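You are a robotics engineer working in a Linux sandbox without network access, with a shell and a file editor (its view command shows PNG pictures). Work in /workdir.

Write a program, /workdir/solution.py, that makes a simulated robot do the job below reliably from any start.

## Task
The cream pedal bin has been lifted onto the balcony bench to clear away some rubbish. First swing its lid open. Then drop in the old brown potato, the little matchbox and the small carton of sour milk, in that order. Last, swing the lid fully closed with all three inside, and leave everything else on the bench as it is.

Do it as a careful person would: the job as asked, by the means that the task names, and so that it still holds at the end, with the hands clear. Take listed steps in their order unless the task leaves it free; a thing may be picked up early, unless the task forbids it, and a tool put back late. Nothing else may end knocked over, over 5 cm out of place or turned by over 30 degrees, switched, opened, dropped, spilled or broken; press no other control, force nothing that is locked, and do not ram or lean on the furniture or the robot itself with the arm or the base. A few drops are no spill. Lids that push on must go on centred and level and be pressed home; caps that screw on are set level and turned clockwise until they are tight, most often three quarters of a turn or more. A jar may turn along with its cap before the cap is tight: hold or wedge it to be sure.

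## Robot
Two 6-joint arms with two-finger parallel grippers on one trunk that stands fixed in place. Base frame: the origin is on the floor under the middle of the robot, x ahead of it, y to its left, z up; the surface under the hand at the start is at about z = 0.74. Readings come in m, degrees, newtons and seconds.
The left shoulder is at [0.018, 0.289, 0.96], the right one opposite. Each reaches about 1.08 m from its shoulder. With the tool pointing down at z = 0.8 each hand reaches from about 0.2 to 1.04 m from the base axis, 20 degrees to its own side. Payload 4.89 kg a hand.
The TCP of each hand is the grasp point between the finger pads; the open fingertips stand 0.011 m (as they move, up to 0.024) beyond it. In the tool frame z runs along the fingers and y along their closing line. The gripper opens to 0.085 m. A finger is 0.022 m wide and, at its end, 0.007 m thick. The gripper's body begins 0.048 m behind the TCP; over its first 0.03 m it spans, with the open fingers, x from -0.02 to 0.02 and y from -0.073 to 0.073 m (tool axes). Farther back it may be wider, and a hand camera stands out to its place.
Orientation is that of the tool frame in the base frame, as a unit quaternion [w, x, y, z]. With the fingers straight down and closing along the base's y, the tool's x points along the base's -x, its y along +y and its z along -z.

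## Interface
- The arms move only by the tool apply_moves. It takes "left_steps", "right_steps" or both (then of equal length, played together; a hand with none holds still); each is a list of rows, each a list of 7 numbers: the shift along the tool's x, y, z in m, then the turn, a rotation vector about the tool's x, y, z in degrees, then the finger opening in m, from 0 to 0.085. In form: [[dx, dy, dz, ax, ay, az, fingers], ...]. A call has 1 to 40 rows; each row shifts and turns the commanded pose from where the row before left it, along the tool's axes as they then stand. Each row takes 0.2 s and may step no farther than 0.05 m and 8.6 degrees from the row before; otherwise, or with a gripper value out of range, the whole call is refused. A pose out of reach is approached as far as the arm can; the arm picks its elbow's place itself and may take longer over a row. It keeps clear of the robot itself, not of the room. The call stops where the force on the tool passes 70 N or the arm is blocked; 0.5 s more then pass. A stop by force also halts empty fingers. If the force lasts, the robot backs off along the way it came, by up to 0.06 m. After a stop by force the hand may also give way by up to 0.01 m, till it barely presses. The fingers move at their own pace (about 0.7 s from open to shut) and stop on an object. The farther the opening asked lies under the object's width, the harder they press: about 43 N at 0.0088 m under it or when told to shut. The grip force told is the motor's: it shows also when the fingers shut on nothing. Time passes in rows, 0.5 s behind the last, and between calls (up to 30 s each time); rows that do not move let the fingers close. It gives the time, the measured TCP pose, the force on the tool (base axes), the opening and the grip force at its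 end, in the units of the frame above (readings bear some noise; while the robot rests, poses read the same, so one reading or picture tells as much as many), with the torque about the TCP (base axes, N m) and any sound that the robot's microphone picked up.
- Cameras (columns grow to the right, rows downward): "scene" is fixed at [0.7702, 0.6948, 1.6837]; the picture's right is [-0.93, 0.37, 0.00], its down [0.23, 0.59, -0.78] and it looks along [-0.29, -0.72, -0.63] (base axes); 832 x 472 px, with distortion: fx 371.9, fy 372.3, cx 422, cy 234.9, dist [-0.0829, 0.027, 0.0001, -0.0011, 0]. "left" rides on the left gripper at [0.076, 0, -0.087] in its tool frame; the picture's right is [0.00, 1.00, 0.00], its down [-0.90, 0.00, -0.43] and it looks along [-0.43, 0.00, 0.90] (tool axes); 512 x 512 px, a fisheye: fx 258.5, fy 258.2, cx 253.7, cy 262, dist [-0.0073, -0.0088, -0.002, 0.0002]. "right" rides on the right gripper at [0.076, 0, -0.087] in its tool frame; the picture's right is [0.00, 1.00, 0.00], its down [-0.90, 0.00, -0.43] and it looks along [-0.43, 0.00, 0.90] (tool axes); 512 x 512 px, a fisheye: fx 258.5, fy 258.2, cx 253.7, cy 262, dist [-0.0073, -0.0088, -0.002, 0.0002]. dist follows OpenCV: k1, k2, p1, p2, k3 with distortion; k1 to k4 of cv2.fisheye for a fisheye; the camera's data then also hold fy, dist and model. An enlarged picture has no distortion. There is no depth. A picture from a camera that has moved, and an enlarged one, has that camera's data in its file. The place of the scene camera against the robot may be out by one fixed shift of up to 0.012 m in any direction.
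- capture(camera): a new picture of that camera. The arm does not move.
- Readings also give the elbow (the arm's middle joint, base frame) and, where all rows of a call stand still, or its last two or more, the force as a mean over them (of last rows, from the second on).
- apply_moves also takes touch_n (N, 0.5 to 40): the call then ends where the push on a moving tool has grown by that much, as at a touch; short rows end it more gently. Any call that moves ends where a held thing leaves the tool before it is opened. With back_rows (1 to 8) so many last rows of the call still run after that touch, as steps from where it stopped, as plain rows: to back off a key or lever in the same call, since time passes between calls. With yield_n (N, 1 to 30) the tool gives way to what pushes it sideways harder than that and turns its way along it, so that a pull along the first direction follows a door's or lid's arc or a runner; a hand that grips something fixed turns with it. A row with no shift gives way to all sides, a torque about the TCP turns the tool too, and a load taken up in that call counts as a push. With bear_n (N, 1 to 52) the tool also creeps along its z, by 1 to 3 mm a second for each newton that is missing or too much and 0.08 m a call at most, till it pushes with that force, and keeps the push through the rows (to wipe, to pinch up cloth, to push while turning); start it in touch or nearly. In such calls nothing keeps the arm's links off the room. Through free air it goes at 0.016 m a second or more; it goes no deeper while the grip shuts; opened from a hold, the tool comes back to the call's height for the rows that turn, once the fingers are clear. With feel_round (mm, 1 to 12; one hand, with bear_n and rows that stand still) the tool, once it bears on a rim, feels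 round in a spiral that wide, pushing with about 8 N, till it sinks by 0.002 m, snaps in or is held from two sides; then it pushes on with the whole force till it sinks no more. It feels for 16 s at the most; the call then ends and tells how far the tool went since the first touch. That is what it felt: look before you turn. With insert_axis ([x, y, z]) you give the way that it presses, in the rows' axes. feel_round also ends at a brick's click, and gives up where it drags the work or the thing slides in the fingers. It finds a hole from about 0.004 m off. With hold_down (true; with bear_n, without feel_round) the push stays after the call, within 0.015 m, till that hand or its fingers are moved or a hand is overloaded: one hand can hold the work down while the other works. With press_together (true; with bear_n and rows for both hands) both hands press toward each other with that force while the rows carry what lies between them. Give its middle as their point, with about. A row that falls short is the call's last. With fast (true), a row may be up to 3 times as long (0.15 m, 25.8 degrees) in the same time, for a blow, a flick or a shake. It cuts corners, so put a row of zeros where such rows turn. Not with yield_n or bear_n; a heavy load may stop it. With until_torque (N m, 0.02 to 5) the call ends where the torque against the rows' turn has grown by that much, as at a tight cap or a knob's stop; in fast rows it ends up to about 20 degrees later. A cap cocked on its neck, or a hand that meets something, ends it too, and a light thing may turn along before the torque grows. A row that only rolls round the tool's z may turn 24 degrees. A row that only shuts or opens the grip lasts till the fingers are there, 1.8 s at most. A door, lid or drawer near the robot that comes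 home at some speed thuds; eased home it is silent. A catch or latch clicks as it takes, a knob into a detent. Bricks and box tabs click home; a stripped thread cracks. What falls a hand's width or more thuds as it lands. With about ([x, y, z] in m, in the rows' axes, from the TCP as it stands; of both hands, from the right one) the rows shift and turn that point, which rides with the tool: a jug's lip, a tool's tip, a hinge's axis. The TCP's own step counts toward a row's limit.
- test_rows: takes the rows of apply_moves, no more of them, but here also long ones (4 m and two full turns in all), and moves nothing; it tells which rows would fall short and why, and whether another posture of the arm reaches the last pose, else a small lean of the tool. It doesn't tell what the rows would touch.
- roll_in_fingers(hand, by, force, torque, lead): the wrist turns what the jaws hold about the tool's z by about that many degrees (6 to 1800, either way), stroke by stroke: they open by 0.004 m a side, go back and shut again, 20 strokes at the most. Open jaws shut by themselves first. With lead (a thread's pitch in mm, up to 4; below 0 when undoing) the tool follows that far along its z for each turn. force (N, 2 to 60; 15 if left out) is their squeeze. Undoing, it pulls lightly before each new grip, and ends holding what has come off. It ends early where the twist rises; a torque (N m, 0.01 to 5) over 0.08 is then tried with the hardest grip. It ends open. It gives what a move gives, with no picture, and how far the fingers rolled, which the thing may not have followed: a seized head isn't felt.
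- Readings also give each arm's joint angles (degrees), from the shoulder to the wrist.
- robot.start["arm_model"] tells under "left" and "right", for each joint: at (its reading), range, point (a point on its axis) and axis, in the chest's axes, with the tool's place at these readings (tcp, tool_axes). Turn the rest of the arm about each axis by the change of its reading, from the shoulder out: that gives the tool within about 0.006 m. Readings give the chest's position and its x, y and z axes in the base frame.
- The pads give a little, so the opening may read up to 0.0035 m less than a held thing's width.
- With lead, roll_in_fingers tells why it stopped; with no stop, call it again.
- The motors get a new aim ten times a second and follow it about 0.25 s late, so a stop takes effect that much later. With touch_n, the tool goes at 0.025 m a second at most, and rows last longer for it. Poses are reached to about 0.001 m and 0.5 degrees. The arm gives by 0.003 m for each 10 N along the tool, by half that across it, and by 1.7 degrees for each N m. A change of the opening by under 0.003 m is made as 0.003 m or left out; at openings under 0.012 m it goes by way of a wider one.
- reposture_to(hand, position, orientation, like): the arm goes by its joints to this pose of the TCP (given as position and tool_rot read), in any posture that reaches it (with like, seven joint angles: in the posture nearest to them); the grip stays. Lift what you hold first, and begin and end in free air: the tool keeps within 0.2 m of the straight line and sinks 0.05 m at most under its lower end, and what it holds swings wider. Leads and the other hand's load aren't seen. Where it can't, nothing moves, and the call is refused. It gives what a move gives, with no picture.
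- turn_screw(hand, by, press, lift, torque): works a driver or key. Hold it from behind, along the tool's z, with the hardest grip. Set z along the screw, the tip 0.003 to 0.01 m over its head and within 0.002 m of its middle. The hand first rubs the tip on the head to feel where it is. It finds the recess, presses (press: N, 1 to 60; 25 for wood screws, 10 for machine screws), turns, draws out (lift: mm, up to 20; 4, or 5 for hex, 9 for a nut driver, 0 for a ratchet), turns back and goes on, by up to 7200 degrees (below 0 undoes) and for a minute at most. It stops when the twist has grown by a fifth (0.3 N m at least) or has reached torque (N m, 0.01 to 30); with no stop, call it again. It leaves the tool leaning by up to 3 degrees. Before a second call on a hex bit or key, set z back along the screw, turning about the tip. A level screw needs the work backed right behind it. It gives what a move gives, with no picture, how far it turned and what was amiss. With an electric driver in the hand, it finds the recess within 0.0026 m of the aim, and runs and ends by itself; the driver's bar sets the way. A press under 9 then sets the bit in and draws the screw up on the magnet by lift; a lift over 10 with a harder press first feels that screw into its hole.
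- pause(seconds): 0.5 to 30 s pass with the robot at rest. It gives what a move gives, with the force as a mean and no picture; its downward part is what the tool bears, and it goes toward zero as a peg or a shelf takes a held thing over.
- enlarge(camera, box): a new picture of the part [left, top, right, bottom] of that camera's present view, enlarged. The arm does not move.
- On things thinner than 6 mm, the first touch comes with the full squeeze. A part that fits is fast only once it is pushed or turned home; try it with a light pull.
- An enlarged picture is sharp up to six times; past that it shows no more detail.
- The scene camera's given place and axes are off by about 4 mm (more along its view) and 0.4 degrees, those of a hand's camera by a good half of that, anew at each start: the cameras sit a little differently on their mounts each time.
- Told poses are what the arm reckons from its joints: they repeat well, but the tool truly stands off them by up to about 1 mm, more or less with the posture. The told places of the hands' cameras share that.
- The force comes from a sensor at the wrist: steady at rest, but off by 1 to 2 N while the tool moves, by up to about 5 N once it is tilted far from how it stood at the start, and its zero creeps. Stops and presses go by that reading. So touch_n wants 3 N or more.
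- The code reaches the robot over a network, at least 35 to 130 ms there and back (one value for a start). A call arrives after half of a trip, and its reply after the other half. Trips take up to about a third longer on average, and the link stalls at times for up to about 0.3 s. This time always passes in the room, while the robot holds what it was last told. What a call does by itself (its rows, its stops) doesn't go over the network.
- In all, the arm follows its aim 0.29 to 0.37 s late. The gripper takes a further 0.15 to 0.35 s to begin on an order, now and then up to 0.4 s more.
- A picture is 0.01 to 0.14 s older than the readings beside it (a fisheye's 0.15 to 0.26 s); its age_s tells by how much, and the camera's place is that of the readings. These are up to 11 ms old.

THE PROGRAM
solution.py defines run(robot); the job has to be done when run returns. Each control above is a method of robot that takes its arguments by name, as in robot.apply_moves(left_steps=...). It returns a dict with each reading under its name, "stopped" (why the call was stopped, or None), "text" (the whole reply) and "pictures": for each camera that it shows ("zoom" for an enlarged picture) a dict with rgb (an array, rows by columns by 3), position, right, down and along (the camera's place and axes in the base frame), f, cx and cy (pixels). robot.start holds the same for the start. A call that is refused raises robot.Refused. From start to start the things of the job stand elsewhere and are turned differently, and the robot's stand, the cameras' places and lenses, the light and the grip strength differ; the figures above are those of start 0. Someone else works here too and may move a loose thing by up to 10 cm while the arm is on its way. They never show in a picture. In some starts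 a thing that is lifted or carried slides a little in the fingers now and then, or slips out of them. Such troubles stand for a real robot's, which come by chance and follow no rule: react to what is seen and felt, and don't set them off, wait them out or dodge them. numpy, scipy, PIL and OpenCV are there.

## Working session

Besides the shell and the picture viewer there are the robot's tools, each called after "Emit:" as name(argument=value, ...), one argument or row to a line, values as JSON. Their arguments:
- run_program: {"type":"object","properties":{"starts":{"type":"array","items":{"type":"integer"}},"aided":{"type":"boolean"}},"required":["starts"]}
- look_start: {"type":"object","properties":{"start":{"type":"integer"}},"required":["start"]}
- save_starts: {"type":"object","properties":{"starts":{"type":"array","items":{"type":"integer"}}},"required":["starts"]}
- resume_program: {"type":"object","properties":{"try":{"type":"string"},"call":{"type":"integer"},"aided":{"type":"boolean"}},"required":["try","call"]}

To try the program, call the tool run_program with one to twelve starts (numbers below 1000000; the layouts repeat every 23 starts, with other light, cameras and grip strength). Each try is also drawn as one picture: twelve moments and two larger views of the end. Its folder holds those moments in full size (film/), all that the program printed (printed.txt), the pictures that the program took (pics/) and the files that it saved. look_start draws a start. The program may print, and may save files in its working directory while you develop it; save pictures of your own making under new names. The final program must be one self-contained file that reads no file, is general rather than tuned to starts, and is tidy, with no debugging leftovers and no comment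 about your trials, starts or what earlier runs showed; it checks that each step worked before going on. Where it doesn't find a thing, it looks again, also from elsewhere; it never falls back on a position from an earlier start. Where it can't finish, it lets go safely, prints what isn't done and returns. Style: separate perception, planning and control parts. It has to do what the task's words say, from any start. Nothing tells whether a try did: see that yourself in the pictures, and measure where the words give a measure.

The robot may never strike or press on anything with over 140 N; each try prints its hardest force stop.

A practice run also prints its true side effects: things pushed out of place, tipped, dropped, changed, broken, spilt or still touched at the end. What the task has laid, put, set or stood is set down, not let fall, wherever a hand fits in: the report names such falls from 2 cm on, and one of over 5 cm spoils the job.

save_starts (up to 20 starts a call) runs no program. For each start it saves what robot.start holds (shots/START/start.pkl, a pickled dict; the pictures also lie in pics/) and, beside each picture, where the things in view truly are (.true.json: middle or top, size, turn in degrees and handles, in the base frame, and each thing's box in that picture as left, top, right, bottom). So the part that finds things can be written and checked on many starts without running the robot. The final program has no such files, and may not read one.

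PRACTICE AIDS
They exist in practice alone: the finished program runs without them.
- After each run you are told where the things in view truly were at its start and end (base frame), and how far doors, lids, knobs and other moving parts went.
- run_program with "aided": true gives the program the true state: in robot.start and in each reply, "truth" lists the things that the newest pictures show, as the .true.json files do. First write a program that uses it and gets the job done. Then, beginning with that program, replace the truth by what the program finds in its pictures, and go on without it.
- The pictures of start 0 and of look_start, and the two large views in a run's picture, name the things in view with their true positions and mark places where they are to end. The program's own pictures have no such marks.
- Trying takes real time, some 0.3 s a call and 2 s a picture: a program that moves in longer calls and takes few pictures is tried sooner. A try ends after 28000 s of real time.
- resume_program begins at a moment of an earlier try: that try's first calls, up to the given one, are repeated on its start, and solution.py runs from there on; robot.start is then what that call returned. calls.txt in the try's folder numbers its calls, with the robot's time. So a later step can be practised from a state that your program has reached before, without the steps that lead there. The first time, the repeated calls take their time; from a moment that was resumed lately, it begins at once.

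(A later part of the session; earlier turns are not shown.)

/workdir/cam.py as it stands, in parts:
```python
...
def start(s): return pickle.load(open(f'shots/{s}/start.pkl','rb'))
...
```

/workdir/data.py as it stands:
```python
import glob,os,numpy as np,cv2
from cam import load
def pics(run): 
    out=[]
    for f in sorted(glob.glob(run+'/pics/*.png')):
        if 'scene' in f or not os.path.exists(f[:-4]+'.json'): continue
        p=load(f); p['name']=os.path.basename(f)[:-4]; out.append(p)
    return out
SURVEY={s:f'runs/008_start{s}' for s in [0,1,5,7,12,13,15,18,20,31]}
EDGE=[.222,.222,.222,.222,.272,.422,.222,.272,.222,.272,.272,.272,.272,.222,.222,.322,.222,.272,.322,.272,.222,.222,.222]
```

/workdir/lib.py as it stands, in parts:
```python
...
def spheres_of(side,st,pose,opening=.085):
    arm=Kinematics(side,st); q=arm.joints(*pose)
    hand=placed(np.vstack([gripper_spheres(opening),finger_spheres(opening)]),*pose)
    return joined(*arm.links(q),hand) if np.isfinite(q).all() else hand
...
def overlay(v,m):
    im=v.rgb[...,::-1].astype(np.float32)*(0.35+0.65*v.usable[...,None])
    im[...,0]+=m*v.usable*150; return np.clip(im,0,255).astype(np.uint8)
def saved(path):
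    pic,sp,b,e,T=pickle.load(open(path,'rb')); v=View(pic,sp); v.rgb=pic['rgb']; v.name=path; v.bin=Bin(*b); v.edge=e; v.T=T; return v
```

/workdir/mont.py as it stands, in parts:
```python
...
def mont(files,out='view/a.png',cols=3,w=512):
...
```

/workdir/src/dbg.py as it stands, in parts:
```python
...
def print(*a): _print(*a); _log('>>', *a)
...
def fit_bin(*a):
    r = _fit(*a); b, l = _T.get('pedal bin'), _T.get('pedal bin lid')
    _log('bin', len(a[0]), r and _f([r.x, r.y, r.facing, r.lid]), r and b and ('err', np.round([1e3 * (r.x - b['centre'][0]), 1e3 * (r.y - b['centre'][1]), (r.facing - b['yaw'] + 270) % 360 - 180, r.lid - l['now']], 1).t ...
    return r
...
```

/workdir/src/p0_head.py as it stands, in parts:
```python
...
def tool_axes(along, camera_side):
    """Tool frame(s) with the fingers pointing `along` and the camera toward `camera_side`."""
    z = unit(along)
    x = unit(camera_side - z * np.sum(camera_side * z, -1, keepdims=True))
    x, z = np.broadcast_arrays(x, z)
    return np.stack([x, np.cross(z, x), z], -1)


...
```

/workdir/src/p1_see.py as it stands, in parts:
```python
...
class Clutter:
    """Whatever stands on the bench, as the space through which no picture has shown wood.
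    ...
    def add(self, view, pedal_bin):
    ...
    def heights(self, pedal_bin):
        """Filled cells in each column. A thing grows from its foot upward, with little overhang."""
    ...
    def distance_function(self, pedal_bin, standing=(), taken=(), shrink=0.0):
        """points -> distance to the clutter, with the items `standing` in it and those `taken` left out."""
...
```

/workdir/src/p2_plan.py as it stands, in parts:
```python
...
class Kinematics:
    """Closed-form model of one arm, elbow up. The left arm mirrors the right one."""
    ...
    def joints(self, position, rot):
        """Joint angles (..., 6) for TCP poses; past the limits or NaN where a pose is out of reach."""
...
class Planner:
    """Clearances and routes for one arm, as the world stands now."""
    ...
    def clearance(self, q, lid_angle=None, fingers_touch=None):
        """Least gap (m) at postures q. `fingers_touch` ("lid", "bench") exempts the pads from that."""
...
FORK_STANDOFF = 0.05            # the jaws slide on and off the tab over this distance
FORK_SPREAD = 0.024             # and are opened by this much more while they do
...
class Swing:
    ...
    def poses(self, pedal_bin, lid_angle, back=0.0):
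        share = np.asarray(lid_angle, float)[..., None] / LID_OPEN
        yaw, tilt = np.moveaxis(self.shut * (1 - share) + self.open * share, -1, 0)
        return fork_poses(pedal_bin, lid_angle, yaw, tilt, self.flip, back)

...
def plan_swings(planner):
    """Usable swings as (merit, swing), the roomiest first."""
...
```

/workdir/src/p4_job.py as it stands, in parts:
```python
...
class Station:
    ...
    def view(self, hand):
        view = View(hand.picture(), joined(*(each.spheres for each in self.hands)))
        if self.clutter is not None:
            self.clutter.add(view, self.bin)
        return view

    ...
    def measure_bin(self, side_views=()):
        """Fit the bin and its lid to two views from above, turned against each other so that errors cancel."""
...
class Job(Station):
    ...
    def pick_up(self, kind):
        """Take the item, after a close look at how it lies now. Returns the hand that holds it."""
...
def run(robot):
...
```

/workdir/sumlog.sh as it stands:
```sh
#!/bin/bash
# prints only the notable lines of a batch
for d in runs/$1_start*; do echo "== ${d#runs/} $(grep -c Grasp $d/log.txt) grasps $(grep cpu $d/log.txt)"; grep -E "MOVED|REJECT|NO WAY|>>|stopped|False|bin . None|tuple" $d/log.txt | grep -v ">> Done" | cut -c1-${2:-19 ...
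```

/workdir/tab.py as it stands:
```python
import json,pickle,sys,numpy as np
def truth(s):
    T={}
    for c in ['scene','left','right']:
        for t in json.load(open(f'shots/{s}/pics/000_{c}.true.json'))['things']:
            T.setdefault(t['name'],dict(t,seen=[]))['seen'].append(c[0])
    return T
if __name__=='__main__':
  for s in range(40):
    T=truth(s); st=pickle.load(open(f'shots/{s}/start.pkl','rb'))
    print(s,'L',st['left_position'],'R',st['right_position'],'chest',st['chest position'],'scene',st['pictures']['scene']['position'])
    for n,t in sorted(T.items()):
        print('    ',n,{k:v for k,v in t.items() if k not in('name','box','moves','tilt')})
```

Emit:
run_program(
  starts=[0,1,3,5,7,8,9,10,11,12,13,14],
  aided=true,
)

```text
start 0: the program ran to its end; ended at 360 s after 109 calls; force stops 0; side effects: none; picture: runs/012_start0/film.png
truly, at the start (base frame, m): pedal bin lid middle [0.635, 0.092, 1.103], turned to -0.0 degrees (shut 0.0, open 94.0); potato middle [0.381, -0.046, 0.766], turned -112.0 degrees; pedal bin middle [0.635, 0.091, 0.912], turned 155.0 degrees; matches box middle [0.539, 0.3, 0.748], turned 17.0 degrees; milk box middle [0.408, -0.277, 0.795], turned 80.0 degrees
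truly, at the end (base frame, m): pedal bin lid middle [0.636, 0.092, 1.103], turned to -0.0 degrees (shut 0.0, open 94.0); pedal bin middle [0.635, 0.091, 0.912], turned 155.0 degrees; stone bean mill runner stone middle [0.55, -0.8, 0.941], turned to 0.0 degrees (shut 0.0, open 360.0); iron heat dial middle [0.43, 0.545, 0.819], turned to 0.0 degrees (shut 0.0, open 270.0)
truly, parts that move: pedal bin lid turns from 0 (shut) to 94 (open) degrees: -0 at the start, -0 to 90.6 on the way, -0 at the end; peg ring sixth ring peg turns from 0 (shut) to 24 (open) degrees: -0 at the start, -0 to -0 on the way, -0 at the end; peg ring seventh ring peg turns from 0 (shut) to 24 (open) degrees: -0 at the start, -0 to -0 on the way, -0 at the end; iron heat dial turns from 0 (shut) to 270 (open) degrees: 0 at the start, 0 to 0 on the way, 0 at the end; stone bean mill runner stone turns from 0 (shut) to 360 (open) degrees: 0 at the start, 0 to 0 on the way, 0 at the end; pedal turns from 0 (shut) to 6 (open) degrees: -0 at the start, -0 to -0 on the way, -0 at the end
Matchbox: the fingers missed it.
Done: all three are in the bin and its lid is shut.

start 1: the program ran to its end; ended at 502 s after 124 calls; force stops 0; side effects: none; picture: runs/012_start1/film.png
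truly, at the start (base frame, m): pedal bin lid middle [0.687, 0.028, 1.103], turned to -0.0 degrees (shut 0.0, open 94.0); potato middle [0.457, -0.338, 0.766], turned 1.0 degrees; pedal bin middle [0.688, 0.029, 0.912], turned -28.0 degrees; matches box middle [0.406, 0.149, 0.748], turned -157.0 degrees; milk box middle [0.547, -0.476, 0.795], turned -167.0 degrees
truly, at the end (base frame, m): pedal bin lid middle [0.687, 0.029, 1.103], turned to -0.0 degrees (shut 0.0, open 94.0); pedal bin middle [0.687, 0.03, 0.912], turned -28.0 degrees; stone bean mill runner stone middle [0.55, -0.85, 0.941], turned to 0.0 degrees (shut 0.0, open 360.0)
truly, parts that move: pedal bin lid turns from 0 (shut) to 94 (open) degrees: -0 at the start, -0 to 92.8 on the way, -0 at the end; stone bean mill runner stone turns from 0 (shut) to 360 (open) degrees: 0 at the start, 0 to 0 on the way, 0 at the end; peg ring fifth ring peg turns from 0 (shut) to 24 (open) degrees: -0 at the start, -0 to -0 on the way, -0 at the end; pedal turns from 0 (shut) to 6 (open) degrees: -0 at the start, -0 to -0 on the way, -0 at the end; second balcony window slides from 0 (shut) to 588 (open) mm: -0 at the start, -0 to -0 on the way, -0 at the end; iron heat dial turns from 0 (shut) to 270 (open) degrees: 0 at the start, 0 to 0 on the way, 0 at the end
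Done: all three are in the bin and its lid is shut.

start 3: the program ran to its end; ended at 404 s after 117 calls; force stops 0; side effects: none; picture: runs/012_start3/film.png
truly, at the start (base frame, m): pedal bin lid middle [0.686, 0.165, 1.103], turned to -0.0 degrees (shut 0.0, open 94.0); potato middle [0.282, 0.052, 0.766], turned -125.0 degrees; pedal bin middle [0.685, 0.164, 0.912], turned 147.0 degrees; matches box middle [0.377, 0.387, 0.748], turned -64.0 degrees; milk box middle [0.447, -0.124, 0.795], turned 159.0 degrees
truly, at the end (base frame, m): pedal bin lid middle [0.686, 0.165, 1.103], turned to -0.0 degrees (shut 0.0, open 94.0); pedal bin middle [0.685, 0.164, 0.912], turned 147.0 degrees; stone bean mill runner stone middle [0.55, -0.75, 0.941], turned to 0.0 degrees (shut 0.0, open 360.0); iron heat dial middle [0.43, 0.595, 0.819], turned to 0.0 degrees (shut 0.0, open 270.0); stone bean mill middle [0.522, -0.758, 0.906], turned -90.0 degrees
truly, parts that move: pedal bin lid turns from 0 (shut) to 94 (open) degrees: -0 at the start, -0 to 91 on the way, -0 at the end; peg ring fifth ring peg turns from 0 (shut) to 24 (open) degrees: -0 at the start, -0 to -0 on the way, -0 at the end; peg ring sixth ring peg turns from 0 (shut) to 24 (open) degrees: -0 at the start, -0 to -0 on the way, -0 at the end; iron heat dial turns from 0 (shut) to 270 (open) degrees: 0 at the start, 0 to 0 on the way, 0 at the end; stone bean mill runner stone turns from 0 (shut) to 360 (open) degrees: 0 at the start, 0 to 0 on the way, 0 at the end; pedal turns from 0 (shut) to 6 (open) degrees: -0 at the start, -0 to -0 on the way, -0 at the end
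Done: all three are in the bin and its lid is shut.

start 5: the program ran to its end; ended at 382 s after 108 calls; force stops 0; side effects: none; picture: runs/012_start5/film.png
truly, at the start (base frame, m): pedal bin lid middle [0.783, 0.049, 1.103], turned to -0.0 degrees (shut 0.0, open 94.0); potato middle [0.45, -0.141, 0.766], turned 76.0 degrees; pedal bin middle [0.783, 0.048, 0.912], turned -170.0 degrees; matches box middle [0.597, 0.269, 0.748], turned 111.0 degrees; milk box middle [0.523, -0.303, 0.795], turned -57.0 degrees
truly, at the end (base frame, m): pedal bin lid middle [0.783, 0.049, 1.103], turned to -0.0 degrees (shut 0.0, open 94.0); pedal bin middle [0.783, 0.048, 0.912], turned -170.0 degrees
truly, parts that move: pedal bin lid turns from 0 (shut) to 94 (open) degrees: -0 at the start, -0 to 94 on the way, -0 at the end; peg ring fifth ring peg turns from 0 (shut) to 24 (open) degrees: -0 at the start, -0 to -0 on the way, -0 at the end; peg ring sixth ring peg turns from 0 (shut) to 24 (open) degrees: -0 at the start, -0 to -0 on the way, -0 at the end; pedal turns from 0 (shut) to 6 (open) degrees: -0 at the start, -0 to -0 on the way, -0 at the end; iron heat dial turns from 0 (shut) to 270 (open) degrees: 0 at the start, 0 to 0 on the way, 0 at the end
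Matchbox: stopped in row 25 (left hand): the force on the tool changed by as much as was asked; the commanded pose now lies on the row's line, as far along as the tool got.
Done: all three are in the bin and its lid is shut.

start 7: the program ran to its end; ended at 332 s after 103 calls; force stops 0; side effects: none; picture: runs/012_start7/film.png
truly, at the start (base frame, m): pedal bin lid middle [0.538, 0.085, 1.103], turned to -0.0 degrees (shut 0.0, open 94.0); potato middle [0.558, -0.13, 0.766], turned -94.0 degrees; pedal bin middle [0.537, 0.085, 0.912], turned 101.0 degrees; matches box middle [0.409, 0.341, 0.748], turned 85.0 degrees; milk box middle [0.494, -0.289, 0.795], turned -23.0 degrees
truly, at the end (base frame, m): pedal bin lid middle [0.538, 0.085, 1.103], turned to -0.0 degrees (shut 0.0, open 94.0); pedal bin middle [0.537, 0.085, 0.912], turned 101.0 degrees; peg ring fifth ring peg middle [0.554, 0.92, 1.305], turned to -0.0 degrees (shut 0.0, open 24.0); stone bean mill runner stone middle [0.6, -0.8, 0.941], turned to 0.0 degrees (shut 0.0, open 360.0)
truly, parts that move: pedal bin lid turns from 0 (shut) to 94 (open) degrees: -0 at the start, -0 to 91.6 on the way, -0 at the end; peg ring fifth ring peg turns from 0 (shut) to 24 (open) degrees: -0 at the start, -0 to -0 on the way, -0 at the end; peg ring sixth ring peg turns from 0 (shut) to 24 (open) degrees: -0 at the start, -0 to -0 on the way, -0 at the end; stone bean mill runner stone turns from 0 (shut) to 360 (open) degrees: 0 at the start, 0 to 0 on the way, 0 at the end; pedal turns from 0 (shut) to 6 (open) degrees: -0 at the start, -0 to -0 on the way, -0 at the end
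Done: all three are in the bin and its lid is shut.

start 8: the program ran to its end; ended at 443 s after 117 calls; force stops 0; side effects: none; picture: runs/012_start8/film.png
truly, at the start (base frame, m): pedal bin lid middle [0.678, 0.05, 1.103], turned to -0.0 degrees (shut 0.0, open 94.0); potato middle [0.34, -0.146, 0.766], turned -98.0 degrees; pedal bin middle [0.678, 0.049, 0.912], turned 171.0 degrees; matches box middle [0.454, 0.27, 0.748], turned 91.0 degrees; milk box middle [0.551, -0.128, 0.795], turned 0.0 degrees
truly, at the end (base frame, m): pedal bin lid middle [0.656, -0.091, 1.215], turned to 91.1 degrees (shut 0.0, open 94.0); potato middle [0.644, 0.085, 0.79], turned -6.0 degrees; pedal bin middle [0.678, 0.049, 0.912], turned 171.0 degrees; matches box middle [0.647, 0.147, 0.782], turned -162.0 degrees; milk box middle [0.702, 0.002, 0.794], turned -84.0 degrees; peg ring sixth ring peg middle [0.585, 0.84, 1.305], turned to -0.0 degrees (shut 0.0, open 24.0); peg ring seventh ring peg middle [0.668, 0.864, 1.305], turned to -0.0 degrees (shut 0.0, open 24.0); stone bean mill runner stone middle [0.55, -0.85, 0.941], turned to 0.0 degrees (shut 0.0, open 360.0); peg ring middle [0.59, 0.98, 1.457], turned 90.0 degrees
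truly, parts that move: pedal bin lid turns from 0 (shut) to 94 (open) degrees: -0 at the start, -0 to 91.1 on the way, 91.1 at the end; peg ring fifth ring peg turns from 0 (shut) to 24 (open) degrees: -0 at the start, -0 to -0 on the way, -0 at the end; peg ring sixth ring peg turns from 0 (shut) to 24 (open) degrees: -0 at the start, -0 to -0 on the way, -0 at the end; peg ring seventh ring peg turns from 0 (shut) to 24 (open) degrees: -0 at the start, -0 to -0 on the way, -0 at the end; stone bean mill runner stone turns from 0 (shut) to 360 (open) degrees: 0 at the start, 0 to 0 on the way, 0 at the end; iron heat dial turns from 0 (shut) to 270 (open) degrees: 0 at the start, 0 to 0 on the way, 0 at the end; pedal turns from 0 (shut) to 6 (open) degrees: -0 at the start, -0 to -0 on the way, -0 at the end
Lid: no hand can reach the tab.
Lid: no hand can reach the tab.
Lid: no hand can reach the tab.
Lid: no hand can reach the tab.
Lid: no hand can reach the tab.
Giving up: the lid does not follow.
Not done: shut the lid.

start 9: the program ran to its end; ended at 648 s after 201 calls; force stops 0; side effects: none; picture: runs/012_start9/film.png
truly, at the start (base frame, m): pedal bin lid middle [0.636, 0.129, 1.103], turned to -0.0 degrees (shut 0.0, open 94.0); potato middle [0.476, -0.107, 0.766], turned -38.0 degrees; pedal bin middle [0.637, 0.129, 0.912], turned -73.0 degrees; matches box middle [0.614, 0.356, 0.748], turned 115.0 degrees; milk box middle [0.315, -0.291, 0.795], turned -93.0 degrees
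truly, at the end (base frame, m): pedal bin lid middle [0.779, 0.172, 1.214], turned to 94.0 degrees (shut 0.0, open 94.0); pedal bin middle [0.637, 0.129, 0.912], turned -73.0 degrees; milk box middle [0.315, -0.291, 0.795], turned -93.0 degrees; stone bean mill runner stone middle [0.6, -0.8, 0.941], turned to 0.0 degrees (shut 0.0, open 360.0)
truly, parts that move: pedal bin lid turns from 0 (shut) to 94 (open) degrees: -0 at the start, -0 to 94 on the way, 94 at the end; peg ring fifth ring peg turns from 0 (shut) to 24 (open) degrees: -0 at the start, -0 to -0 on the way, -0 at the end; peg ring sixth ring peg turns from 0 (shut) to 24 (open) degrees: -0 at the start, -0 to -0 on the way, -0 at the end; peg ring fourth ring peg turns from 0 (shut) to 24 (open) degrees: -0 at the start, -0 to -0 on the way, -0 at the end; stone bean mill runner stone turns from 0 (shut) to 360 (open) degrees: 0 at the start, 0 to 0 on the way, 0 at the end; pedal turns from 0 (shut) to 6 (open) degrees: -0 at the start, -0 to -0 on the way, -0 at the end; second balcony window slides from 0 (shut) to 588 (open) mm: 0 at the start, 0 to 0 on the way, 0 at the end; iron heat dial turns from 0 (shut) to 270 (open) degrees: 0 at the start, 0 to 0 on the way, 0 at the end
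Giving up: the milk carton could not be picked up.
Not done: drop in the milk carton, shut the lid.

start 10: the program ran to its end; ended at 415 s after 111 calls; force stops 0; side effects: none; picture: runs/012_start10/film.png
truly, at the start (base frame, m): pedal bin lid middle [0.699, 0.122, 1.103], turned to -0.0 degrees (shut 0.0, open 94.0); potato middle [0.361, 0.053, 0.766], turned 97.0 degrees; pedal bin middle [0.699, 0.123, 0.912], turned 6.0 degrees; matches box middle [0.584, 0.403, 0.748], turned 61.0 degrees; milk box middle [0.304, -0.205, 0.795], turned 71.0 degrees
truly, at the end (base frame, m): pedal bin lid middle [0.699, 0.122, 1.103], turned to -0.0 degrees (shut 0.0, open 94.0); pedal bin middle [0.699, 0.123, 0.912], turned 6.0 degrees; peg ring fifth ring peg middle [0.554, 0.97, 1.305], turned to -0.0 degrees (shut 0.0, open 24.0); stone bean mill runner stone middle [0.6, -0.75, 0.941], turned to 0.0 degrees (shut 0.0, open 360.0); peg ring sixth ring peg middle [0.635, 0.94, 1.305], turned to -0.0 degrees (shut 0.0, open 24.0)
truly, parts that move: pedal bin lid turns from 0 (shut) to 94 (open) degrees: -0 at the start, -0 to 94 on the way, -0 at the end; peg ring fifth ring peg turns from 0 (shut) to 24 (open) degrees: -0 at the start, -0 to -0 on the way, -0 at the end; peg ring sixth ring peg turns from 0 (shut) to 24 (open) degrees: -0 at the start, -0 to -0 on the way, -0 at the end; iron heat dial turns from 0 (shut) to 270 (open) degrees: 0 at the start, 0 to 0 on the way, 0 at the end; stone bean mill runner stone turns from 0 (shut) to 360 (open) degrees: 0 at the start, 0 to 0 on the way, 0 at the end; pedal turns from 0 (shut) to 6 (open) degrees: -0 at the start, -0 to -0 on the way, -0 at the end
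Done: all three are in the bin and its lid is shut.

start 11: the program ran to its end; ended at 399 s after 122 calls; force stops 0; side effects: none; picture: runs/012_start11/film.png
truly, at the start (base frame, m): pedal bin lid middle [0.736, 0.155, 1.103], turned to -0.0 degrees (shut 0.0, open 94.0); potato middle [0.508, -0.042, 0.766], turned 32.0 degrees; pedal bin middle [0.736, 0.154, 0.912], turned 178.0 degrees; matches box middle [0.372, 0.394, 0.748], turned 172.0 degrees; milk box middle [0.544, -0.228, 0.795], turned -14.0 degrees
truly, at the end (base frame, m): pedal bin lid middle [0.73, 0.012, 1.215], turned to 91.2 degrees (shut 0.0, open 94.0); potato middle [0.712, 0.17, 0.79], turned 142.0 degrees; pedal bin middle [0.736, 0.154, 0.912], turned 178.0 degrees; matches box middle [0.712, 0.176, 0.825], turned -64.0 degrees; milk box middle [0.517, -0.186, 0.795], turned 156.0 degrees; peg ring fifth ring peg middle [0.554, 0.97, 1.305], turned to -0.0 degrees (shut 0.0, open 24.0); stone bean mill runner stone middle [0.6, -0.75, 0.941], turned to 0.0 degrees (shut 0.0, open 360.0); peg ring sixth ring peg middle [0.635, 0.94, 1.305], turned to -0.0 degrees (shut 0.0, open 24.0); iron heat dial middle [0.48, 0.595, 0.819], turned to 0.0 degrees (shut 0.0, open 270.0)
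truly, parts that move: pedal bin lid turns from 0 (shut) to 94 (open) degrees: -0 at the start, -0 to 91.2 on the way, 91.2 at the end; peg ring fifth ring peg turns from 0 (shut) to 24 (open) degrees: -0 at the start, -0 to -0 on the way, -0 at the end; peg ring sixth ring peg turns from 0 (shut) to 24 (open) degrees: -0 at the start, -0 to -0 on the way, -0 at the end; iron heat dial turns from 0 (shut) to 270 (open) degrees: 0 at the start, 0 to 0 on the way, 0 at the end; stone bean mill runner stone turns from 0 (shut) to 360 (open) degrees: 0 at the start, 0 to 0 on the way, 0 at the end; pedal turns from 0 (shut) to 6 (open) degrees: -0 at the start, -0 to -0 on the way, -0 at the end
Milk carton: the hand fell short of its aim.
Milk carton: the hand fell short of its aim.
Milk carton: the hand fell short of its aim.
Milk carton: the hand fell short of its aim.
Milk carton: the hand fell short of its aim.
Milk carton: the hand fell short of its aim.
Milk carton: the hand fell short of its aim.
Milk carton: the hand fell short of its aim.
Giving up: the milk carton does not get into the bin.
Not done: drop in the milk carton, shut the lid.

start 12: the program ran to its end; ended at 364 s after 103 calls; force stops 0; side effects: none; picture: runs/012_start12/film.png
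truly, at the start (base frame, m): pedal bin lid middle [0.612, 0.108, 1.103], turned to -0.0 degrees (shut 0.0, open 94.0); potato middle [0.349, 0.012, 0.766], turned 72.0 degrees; pedal bin middle [0.612, 0.107, 0.912], turned -164.0 degrees; matches box middle [0.59, 0.314, 0.748], turned -22.0 degrees; milk box middle [0.428, -0.235, 0.795], turned -67.0 degrees
truly, at the end (base frame, m): pedal bin lid middle [0.612, 0.108, 1.103], turned to -0.0 degrees (shut 0.0, open 94.0); pedal bin middle [0.612, 0.107, 0.912], turned -164.0 degrees; stone bean mill runner stone middle [0.6, -0.75, 0.941], turned to 0.0 degrees (shut 0.0, open 360.0); iron heat dial middle [0.48, 0.595, 0.819], turned to 0.0 degrees (shut 0.0, open 270.0)
truly, parts that move: pedal bin lid turns from 0 (shut) to 94 (open) degrees: -0 at the start, -0 to 94 on the way, -0 at the end; peg ring sixth ring peg turns from 0 (shut) to 24 (open) degrees: -0 at the start, -0 to -0 on the way, -0 at the end; iron heat dial turns from 0 (shut) to 270 (open) degrees: 0 at the start, 0 to 0 on the way, 0 at the end; stone bean mill runner stone turns from 0 (shut) to 360 (open) degrees: 0 at the start, 0 to 0 on the way, 0 at the end; pedal turns from 0 (shut) to 6 (open) degrees: -0 at the start, -0 to -0 on the way, -0 at the end
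Done: all three are in the bin and its lid is shut.

start 13: the program ran to its end; ended at 374 s after 108 calls; force stops 0; side effects: none; picture: runs/012_start13/film.png
truly, at the start (base frame, m): pedal bin lid middle [0.648, 0.122, 1.103], turned to -0.0 degrees (shut 0.0, open 94.0); potato middle [0.345, 0.023, 0.766], turned -67.0 degrees; pedal bin middle [0.647, 0.122, 0.912], turned 78.0 degrees; matches box middle [0.414, 0.296, 0.748], turned -38.0 degrees; milk box middle [0.421, -0.283, 0.795], turned 141.0 degrees
truly, at the end (base frame, m): pedal bin lid middle [0.648, 0.122, 1.103], turned to -0.0 degrees (shut 0.0, open 94.0); pedal bin middle [0.647, 0.122, 0.912], turned 78.0 degrees; stone bean mill runner stone middle [0.55, -0.8, 0.941], turned to 0.0 degrees (shut 0.0, open 360.0); iron heat dial middle [0.43, 0.545, 0.819], turned to 0.0 degrees (shut 0.0, open 270.0)
truly, parts that move: pedal bin lid turns from 0 (shut) to 94 (open) degrees: -0 at the start, -0 to 94 on the way, -0 at the end; peg ring sixth ring peg turns from 0 (shut) to 24 (open) degrees: -0 at the start, -0 to -0 on the way, -0 at the end; peg ring seventh ring peg turns from 0 (shut) to 24 (open) degrees: -0 at the start, -0 to -0 on the way, -0 at the end; iron heat dial turns from 0 (shut) to 270 (open) degrees: 0 at the start, 0 to 0 on the way, 0 at the end; stone bean mill runner stone turns from 0 (shut) to 360 (open) degrees: 0 at the start, 0 to 0 on the way, 0 at the end; pedal turns from 0 (shut) to 6 (open) degrees: -0 at the start, -0 to -0 on the way, -0 at the end; peg ring fifth ring peg turns from 0 (shut) to 24 (open) degrees: -0 at the start, -0 to -0 on the way, -0 at the end
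Done: all three are in the bin and its lid is shut.

start 14: the program ran to its end; ended at 437 s after 109 calls; force stops 0; side effects: none; picture: runs/012_start14/film.png
truly, at the start (base frame, m): pedal bin lid middle [0.673, 0.016, 1.103], turned to -0.0 degrees (shut 0.0, open 94.0); potato middle [0.448, -0.252, 0.766], turned -95.0 degrees; pedal bin middle [0.674, 0.016, 0.912], turned -89.0 degrees; matches box middle [0.455, 0.214, 0.748], turned 105.0 degrees; milk box middle [0.363, -0.123, 0.795], turned -162.0 degrees
truly, at the end (base frame, m): pedal bin lid middle [0.673, 0.016, 1.103], turned to -0.0 degrees (shut 0.0, open 94.0); pedal bin middle [0.674, 0.016, 0.912], turned -89.0 degrees
truly, parts that move: pedal bin lid turns from 0 (shut) to 94 (open) degrees: -0 at the start, -0 to 94 on the way, -0 at the end; peg ring fifth ring peg turns from 0 (shut) to 24 (open) degrees: -0 at the start, -0 to -0 on the way, -0 at the end; peg ring sixth ring peg turns from 0 (shut) to 24 (open) degrees: -0 at the start, -0 to -0 on the way, -0 at the end; peg ring seventh ring peg turns from 0 (shut) to 24 (open) degrees: -0 at the start, -0 to -0 on the way, -0 at the end; peg ring eighth ring peg turns from 0 (shut) to 24 (open) degrees: -0 at the start, -0 to -0 on the way, -0 at the end; pedal turns from 0 (shut) to 6 (open) degrees: -0 at the start, -0 to -0 on the way, -0 at the end; second balcony window slides from 0 (shut) to 588 (open) mm: 0 at the start, 0 to 0 on the way, 0 at the end; iron heat dial turns from 0 (shut) to 270 (open) degrees: 0 at the start, 0 to 0 on the way, 0 at the end
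Done: all three are in the bin and its lid is shut.
```

```bash
cd /workdir; ./sumlog.sh 012 175 | grep -v "MOVED.*0.79\] [-0-9.]* -> \[[0-9., -]*0.79\]" | awk '!(/fell short/ && c++>1) && !(/reach the tab/ && d++>0) && !(/NO WAY/ && e++>3)'
```

```text
== 012_start0 5 grasps cpu 47
   #53 MOVED matches box [0.539, 0.3, 0.748] 17.0 -> [0.535, 0.227, 0.748] 19.0 0 tcp [0.536, 0.301, 0.766] [0.359, -0.621, 1.251]
  #56 grip False ask 0.0150 0.0152 0.1
>> Matchbox: the fingers missed it.
   #89 MOVED matches box [0.642, 0.05, 0.772] -76.0 -> [0.615, 0.042, 0.772] -89.0 0 tcp [0.624, 0.102, 1.216] [0.359, -0.621, 1.251]
== 012_start1 3 grasps cpu 47
   #91 MOVED potato [0.667, -0.009, 0.792] -37.0 -> [0.65, -0.044, 0.792] -42.0 42 tcp [0.358, 0.618, 1.248] [0.671, 0.032, 0.915]
   #91 MOVED matches box [0.671, 0.084, 0.772] -97.0 -> [0.711, 0.108, 0.772] -141.0 180 tcp [0.358, 0.618, 1.248] [0.671, 0.032, 0.915]
bin 2 None None
== 012_start10 3 grasps cpu 43
   #85 MOVED potato [0.71, 0.106, 0.79] -69.0 -> [0.711, 0.081, 0.791] -43.0 1 tcp [0.36, 0.62, 1.251] [0.708, 0.134, 0.938]
== 012_start11 3 grasps cpu 48
>> Milk carton: the hand fell short of its aim.
>> Milk carton: the hand fell short of its aim.
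>> Giving up: the milk carton does not get into the bin.
  #118 tuple left merit 0.079 
   #119 stopped in row 26 (left hand): the force on the tool changed by as much as was asked; the  [] [0.5199, -0.1801, 0.8422] [0.3602, -0.6203, 1.2498]
>> Not done: drop in the milk carton, shut the lid.
== 012_start12 3 grasps cpu 46
== 012_start13 4 grasps cpu 42
== 012_start14 3 grasps cpu 48
== 012_start3 4 grasps cpu 55
  added False 0
  find potato 7 ([0.376, 0.382, 0.766], 105, 'm0.43', ([-288.0, 203.0, -24.0], -35)) REJECTED
   #96 MOVED potato [0.664, 0.18, 0.791] -40.0 -> [0.671, 0.222, 0.792] -24.0 42 tcp [0.664, 0.178, 0.918] [0.36, -0.62, 1.25]
== 012_start5 5 grasps cpu 39
   #53 MOVED matches box [0.597, 0.269, 0.748] 111.0 -> [0.539, 0.25, 0.748] 111.0 0 tcp [0.598, 0.27, 0.768] [0.36, -0.62, 1.251]
   #53 stopped in row 25 (left hand): the force on the tool changed by as much as was asked; the  [] [0.5977, 0.2705, 0.7679] [0.3603, -0.62, 1.2509]
>> Matchbox: stopped in row 25 (left hand): the force on the tool changed by as much as was asked; the commanded pose now lies on the row's line, as far along as the tool got.
== 012_start7 4 grasps cpu 40
   #81 MOVED potato [0.53, 0.113, 0.792] -70.0 -> [0.517, 0.105, 0.791] -62.0 3 tcp [0.36, 0.62, 1.251] [0.54, 0.074, 1.078]
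== 012_start8 4 grasps cpu 58
   #60 MOVED matches box [0.454, 0.27, 0.748] 91.0 -> [0.448, 0.27, 0.748] 90.0 0 tcp [0.448, 0.274, 0.765] [0.362, -0.621, 1.248]
   #83 MOVED potato [0.656, 0.061, 0.79] -41.0 -> [0.644, 0.087, 0.791] -6.0 3 tcp [0.655, 0.061, 0.938] [0.362, -0.621, 1.249]
  #90 NO WAY
>> Lid: no hand can reach the tab.
  #95 NO WAY
  #100 NO WAY
  #105 NO WAY
>> Giving up: the lid does not follow.
>> Not done: shut the lid.
== 012_start9 11 grasps cpu 119
  find milk carton 1 ([0.318, -0.321, 0.77], 93, 'm0.61', ([3.0, -30.0, -25.0], 6)) REJECTED
  find milk carton 1 ([0.367, -0.557, 0.77], 120, 'm0.65', ([52.0, -266.0, -25.0], 33)) REJECTED
  find milk carton 1 ([0.365, -0.569, 0.76], 78, 'm0.60', ([50.0, -278.0, -35.0], -9)) REJECTED
  find milk carton 1 ([0.368, -0.557, 0.77], 123, 'm0.66', ([53.0, -266.0, -25.0], 36)) REJECTED
  find milk carton 1 ([0.366, -0.559, 0.77], 120, 'm0.66', ([51.0, -268.0, -25.0], 33)) REJECTED
  find milk carton 1 ([0.318, -0.324, 0.77], 93, 'm0.59', ([3.0, -33.0, -25.0], 6)) REJECTED
  find milk carton 1 ([0.368, -0.559, 0.77], 120, 'm0.65', ([53.0, -268.0, -25.0], 33)) REJECTED
  find milk carton 1 ([0.369, -0.557, 0.77], 126, 'm0.65', ([54.0, -266.0, -25.0], 39)) REJECTED
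>> Giving up: the milk carton could not be picked up.
>> Not done: drop in the milk carton, shut the lid.
```

```bash
cd /workdir && grep -E "Grasp|find milk" runs/012_start9/log.txt | tail -12 | cut -c1-120; grep -v MOVED runs/012_start11/log.txt | sed -n '19,26p' | cut -c1-150; grep -E "Swing" runs/012_start8/log.txt; ls runs/012_start9/*pick_up* runs/012_start3/*measure* runs/012_start1/*measure* | xargs -n1 basename | tr '\n' ' '; python3 - <<'E'
import sys; sys.path.insert(0,'.')
from lib import *
F=sorted(glob.glob('runs/012_start9/view_*pick_up.pkl'))[2:4]+sorted(glob.glob('runs/012_start3/view_*measure_bin.pkl'))[4:6]+sorted(glob.glob('runs/012_start1/view_*measure_bin.pkl'))[8:10]
V=[saved(f) for f in F]
mont([v.rgb[...,::-1].copy() for v in V],cols=3,w=450)
E
```

```text
  find milk carton 7 ([0.313, -0.289, 0.795], 84, 'm0.76', ([-2.0, 2.0, 0.0], -3)) 
  #143 Grasp left merit 0.042 tilt 23 w 0.040 o 0.070
  find milk carton 1 ([0.366, -0.559, 0.77], 120, 'm0.66', ([51.0, -268.0, -25.0], 33)) REJECTED
  find milk carton 7 ([0.313, -0.288, 0.795], 84, 'm0.78', ([-2.0, 3.0, 0.0], -3)) 
  #162 Grasp left merit 0.042 tilt 23 w 0.040 o 0.070
  find milk carton 1 ([0.318, -0.324, 0.77], 93, 'm0.59', ([3.0, -33.0, -25.0], 6)) REJECTED
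  find milk carton 7 ([0.313, -0.289, 0.795], 84, 'm0.77', ([-2.0, 2.0, 0.0], -3)) 
  #180 Grasp left merit 0.042 tilt 23 w 0.040 o 0.070
  find milk carton 1 ([0.368, -0.559, 0.77], 120, 'm0.65', ([53.0, -268.0, -25.0], 33)) REJECTED
  find milk carton 7 ([0.313, -0.289, 0.795], 84, 'm0.77', ([-2.0, 2.0, 0.0], -3)) 
  #198 Grasp left merit 0.042 tilt 23 w 0.040 o 0.070
  find milk carton 1 ([0.369, -0.557, 0.77], 126, 'm0.65', ([54.0, -266.0, -25.0], 39)) REJECTED
  #59 release 0.0348 28.2 [-0.3, -0.8, 0.0]
bin 2 [0.736, 0.154, 87.5, 92.0] ('err', [0.2, 0.4, -0.5, 0.9])
  added True 255
  #69 Grasp left merit 0.041 tilt 0 w 0.060 o 0.085
  find milk carton 1 ([0.543, -0.228, 0.795], 168, 'm0.96', ([-1.0, 0.0, 0.0], 2)) 
  #73 grip True ask 0.0530 0.0572 26.3
  #76 Drop left merit 0.154 [0.716, 0.167, 0.915]
>> Milk carton: the hand fell short of its aim.
  #25 Swing left merit 0.064 Swing(shut=array([80., 10.]), open=array([50., 20.]), flip=-1)
view_019_measure_bin.pkl view_022_measure_bin.pkl view_034_measure_bin.pkl view_038_measure_bin.pkl view_053_measure_bin.pkl view_057_measure_bin.pkl view_074_measure_bin.pkl view_078_measure_bin.pkl view_095_measure_bin.pkl view_099_measure_bin.pkl view_102_measure_bin.pkl view_106_measure_bin.pkl view_119_measure_bin.pkl view_122_measure_bin.pkl view_019_measure_bin.pkl view_021_measure_bin.pkl view_031_measure_bin.pkl view_033_measure_bin.pkl view_050_measure_bin.pkl view_052_measure_bin.pkl view_082_measure_bin.pkl view_084_measure_bin.pkl view_100_measure_bin.pkl view_102_measure_bin.pkl view_113_measure_bin.pkl view_115_measure_bin.pkl view_037_pick_up.pkl view_039_pick_up.pkl view_056_pick_up.pkl view_072_pick_up.pkl view_090_pick_up.pkl view_108_pick_up.pkl view_126_pick_up.pkl view_144_pick_up.pkl view_163_pick_up.pkl view_181_pick_up.pkl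 view_199_pick_up.pkl 
```

View /workdir/view/a.png

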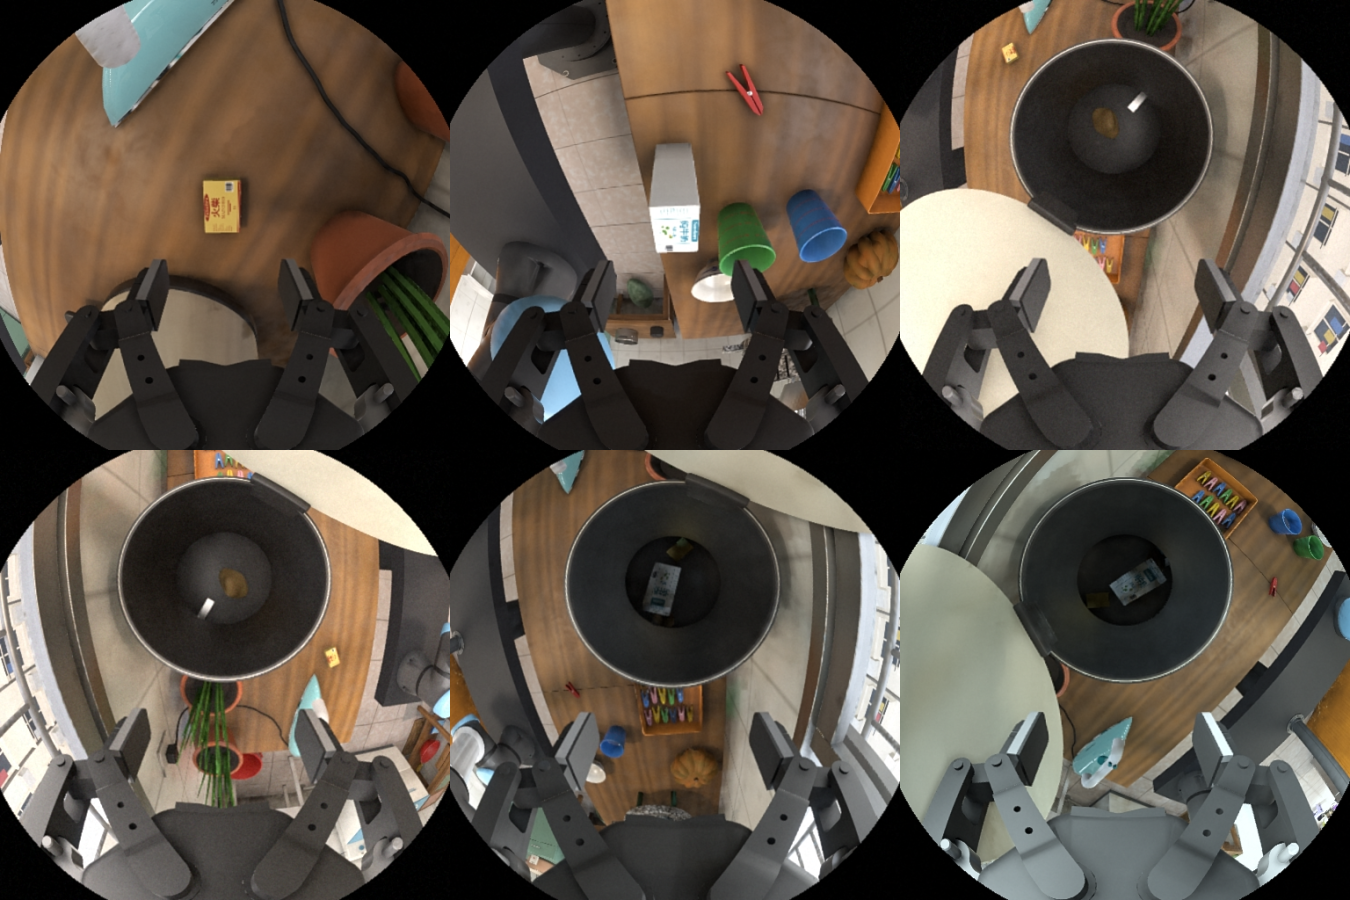

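```bash
cd /workdir && grep -v "MOVED" runs/012_start11/log.txt | sed -n '25,50p' | cut -c1-150; sed -n '72,100p' runs/012_start11/calls.txt | tr '\n' ';'; cat >> lib.py <<'E'
def run_views(run,pat='*'): return [saved(f) for f in sorted(glob.glob('runs/%s/view_*%s.pkl'%(run,pat)))]
def world(run,upto):
    """clutter and bin as they were at that call"""
    s=int(run.split('start')[1]); V=[v for v in run_views(run) if int(v.name.split('view_')[1][:3])<=upto]
    C=Clutter(V[0].edge)
    for v in V: C.add(v,v.bin)
    return C,V
def planner_for(side,C,B,standing=(),taken=(),shrink=0.):
    st=cam.start(0); o='left' if side=='right' else 'right'
    return Planner(Kinematics(side,st),C.edge,B,C.distance_function(B,standing,taken,shrink),spheres_of(o,st,(np.array([.36,.62 if o=='left' else -.62,1.25]),tool_axes(-Z,-X))))
E
python3 - <<'E'
import sys; sys.path.insert(0,'.')
from lib import *
for upto in (24,90):
    C,V=world('012_start8',upto); B=V[-1].bin if upto>30 else fit_bin(V[-2:],[],V[-1].bin); print(upto,B,C.heights(B).max())
    for side in ('left','right'):
        p=planner_for(side,C,B); sw=plan_swings(p); print(side,len(sw),sw[:1])
        if sw and upto>30:
            for m,s in sw[:60:12]:
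                q=p.arm.joints(*s.poses(B,B.lid,FORK_STANDOFF)); print(s,q.round(),replace(p,opening=s.gap+FORK_SPREAD).clearance(q[None]))
E
```

```text
  #76 Drop left merit 0.154 [0.716, 0.167, 0.915]
>> Milk carton: the hand fell short of its aim.
  #81 Drop left merit 0.159 [0.716, 0.167, 0.915]
>> Milk carton: the hand fell short of its aim.
  #86 Drop left merit 0.159 [0.716, 0.167, 0.915]
>> Milk carton: the hand fell short of its aim.
  #91 Drop left merit 0.159 [0.716, 0.167, 0.915]
>> Milk carton: the hand fell short of its aim.
  #96 Drop left merit 0.159 [0.716, 0.167, 0.915]
>> Milk carton: the hand fell short of its aim.
  #101 Drop left merit 0.159 [0.716, 0.167, 0.915]
>> Milk carton: the hand fell short of its aim.
  #106 Drop left merit 0.159 [0.716, 0.167, 0.915]
>> Milk carton: the hand fell short of its aim.
  #111 Drop left merit 0.159 [0.716, 0.167, 0.915]
>> Milk carton: the hand fell short of its aim.
>> Giving up: the milk carton does not get into the bin.
  #118 tuple left merit 0.079 
   #119 stopped in row 26 (left hand): the force on the tool changed by as much as was asked; the  [] [0.5199, -0.1801, 0.8422] [0.3602, -0.6203, 1.24
  #119 release 0.0572 25.0 [0.3, -0.6, -2.4]
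>> Not done: drop in the milk carton, shut the lid.
cpu 48
72 253.2 s apply_moves;73 255.4 s apply_moves;74 257.7 s apply_moves;75 265.3 s apply_moves;76 270.7 s apply_moves;77 270.8 s capture;78 275.3 s apply_moves;79 278.4 s apply_moves;80 280.4 s pause;81 283.1 s apply_moves;82 283.1 s capture;83 287.7 s apply_moves;84 290.8 s apply_moves;85 292.8 s pause;86 295.3 s apply_moves;87 295.4 s capture;88 299.9 s apply_moves;89 302.9 s apply_moves;90 305.0 s pause;91 307.2 s apply_moves;92 307.3 s capture;93 311.8 s apply_moves;94 314.9 s apply_moves;95 317.0 s pause;96 319.6 s apply_moves;97 319.6 s capture;98 324.1 s apply_moves;99 327.2 s apply_moves;100 329.3 s pause;24 Bin(x=np.float64(0.6747289642245419), y=np.float64(0.049556190931195745), facing=np.float64(81.0), lid=0.0) 40
left 736 [(np.float64(0.07150000000000001), Swing(shut=array([70.,  0.]), open=array([70.,  0.]), flip=1))]
right 168 [(np.float64(0.048377429571989025), Swing(shut=array([90., 40.]), open=array([80., 40.]), flip=1))]
90 Bin(x=np.float64(0.6755172415663806), y=np.float64(0.047974166837769824), facing=np.float64(81.0), lid=np.float64(92.0)) 40
left 0 []
right 0 []
```

View /workdir/runs/012_start11/film.png

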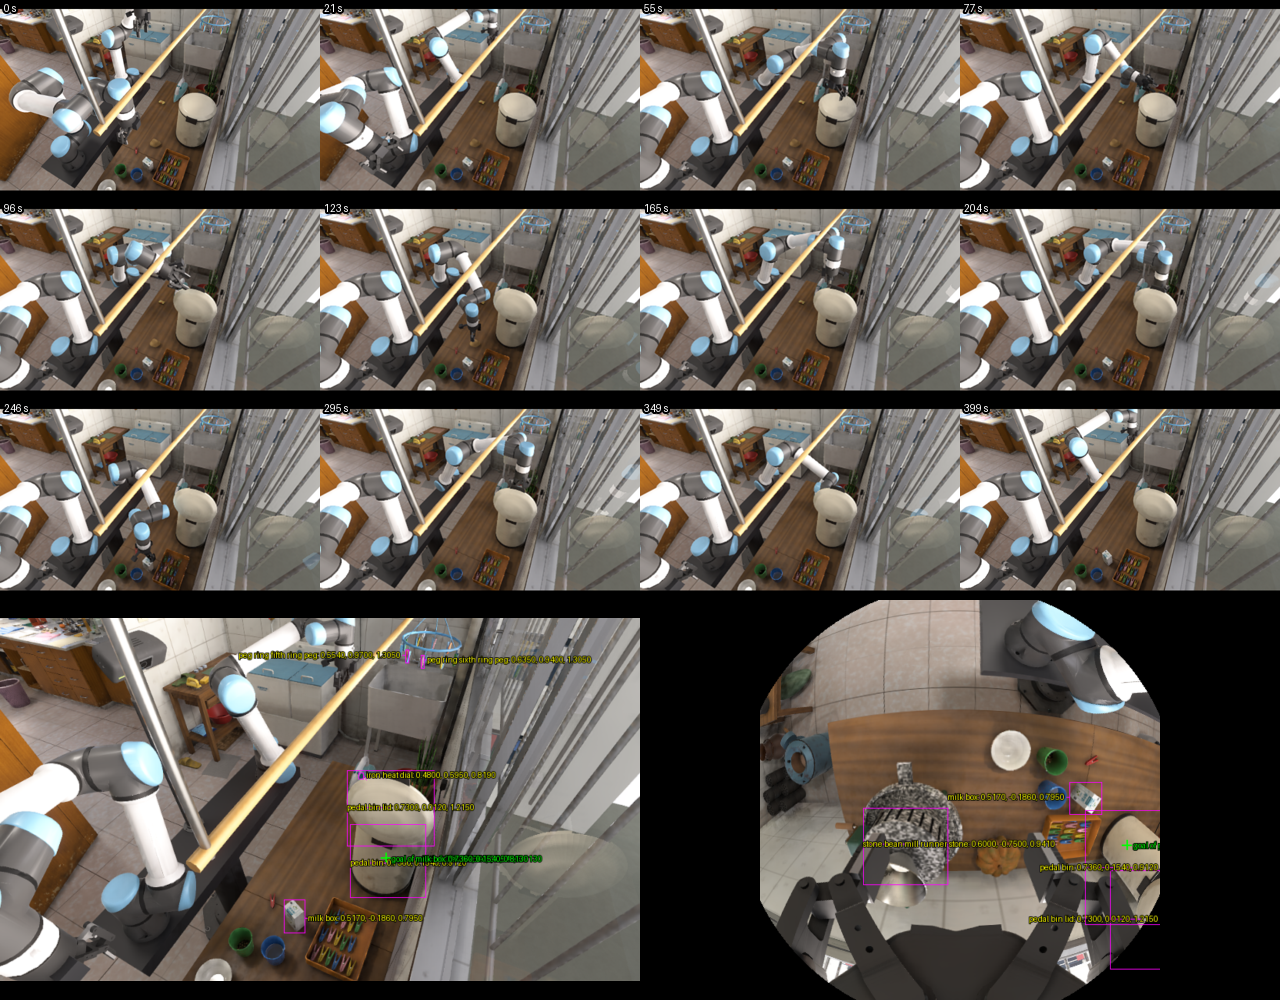

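```bash
cd /workdir && cat >> lib.py <<'E'
def hmap(C,B):
    h=C.heights(B); im=cv2.applyColorMap(np.uint8(np.clip(h*6+30*(h>0),0,255)),cv2.COLORMAP_TURBO); im[h==0]=0
    im=cv2.resize(im,None,fx=4,fy=4,interpolation=cv2.INTER_NEAREST)
    c=(np.array([B.y,B.x])-C.corner[[1,0]])/.01*4+2; cv2.circle(im,tuple(int(a) for a in c),50,(255,255,255),1)
    return im[::-1,::-1].copy()
E
python3 - <<'E'
import sys; sys.path.insert(0,'.')
from lib import *
ims=[]
for upto in (24,90):
    C,V=world('012_start8',upto); B=V[-1].bin; ims.append(hmap(C,B))
cv2.imwrite('view/b.png',np.vstack(ims))
def leaf(view):
    redder, yellower, lighter = np.moveaxis(view.colour, -1, 0)
    return ((redder < -0.36) & (yellower > -0.15) & (lighter < 0.6)).astype(np.float32)
print([(v.name[-22:-4],v.wood_colour.round(2).tolist()) for v in V[5:]])
mont([overlay(v,leaf(v)) for v in V[7:]],cols=6,w=220)
a=cv2.imread('view/a.png'); b=np.hstack([cv2.resize(i,(660,244)) for i in ims]); cv2.imwrite('view/a.png',np.vstack([a,b]))
E
```

```text
[('t8/view_015_survey', [0.2800000011920929, 0.33000001311302185, 4.369999885559082]), ('t8/view_017_survey', [0.28999999165534973, 0.3400000035762787, 4.610000133514404]), ('ew_020_measure_bin', [0.2800000011920929, 0.33000001311302185, 4.369999885559082]), ('ew_023_measure_bin', [0.25999999046325684, 0.3199999928474426, 4.429999828338623]), ('_026_bin_has_moved', [0.30000001192092896, 0.36000001430511475, 4.210000038146973]), ('ew_034_measure_bin', [0.27000001072883606, 0.33000001311302185, 4.400000095367432]), ('ew_036_measure_bin', [0.25999999046325684, 0.3199999928474426, 4.420000076293945]), ('8/view_038_pick_up', [0.25999999046325684, 0.3199999928474426, 4.659999847412109]), ('8/view_040_pick_up', [0.25999999046325684, 0.3199999928474426, 4.670000076293945]),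 ('_046_bin_has_moved', [0.25, 0.3100000023841858, 4.760000228881836]), ('ew_053_measure_bin', [0.27000001072883606, 0.3199999928474426, 4.400000095367432]), ('ew_055_measure_bin', [0.25999999046325684, 0.3100000023841858, 4.5]), ('8/view_057_pick_up', [0.2800000011920929, 0.33000001311302185, 4.809999942779541]), ('_063_bin_has_moved', [0.23999999463558197, 0.3100000023841858, 4.829999923706055]), ('ew_070_measure_bin', [0.27000001072883606, 0.33000001311302185, 4.369999885559082]), ('ew_072_measure_bin', [0.25999999046325684, 0.3199999928474426, 4.519999980926514]), ('8/view_074_pick_up', [0.28999999165534973, 0.3400000035762787, 4.610000133514404]), ('_081_bin_has_moved', [0.25, 0.28999999165534973, 4.619999885559082]), ('ew_088_measure_bin', [0.25999999046325684, 0.3199999928474426, 4.53000020980835]), ('ew_090_measure_bin', [0.27000001072883606, 0.3199999928474426, 4.420000076293945])]
```

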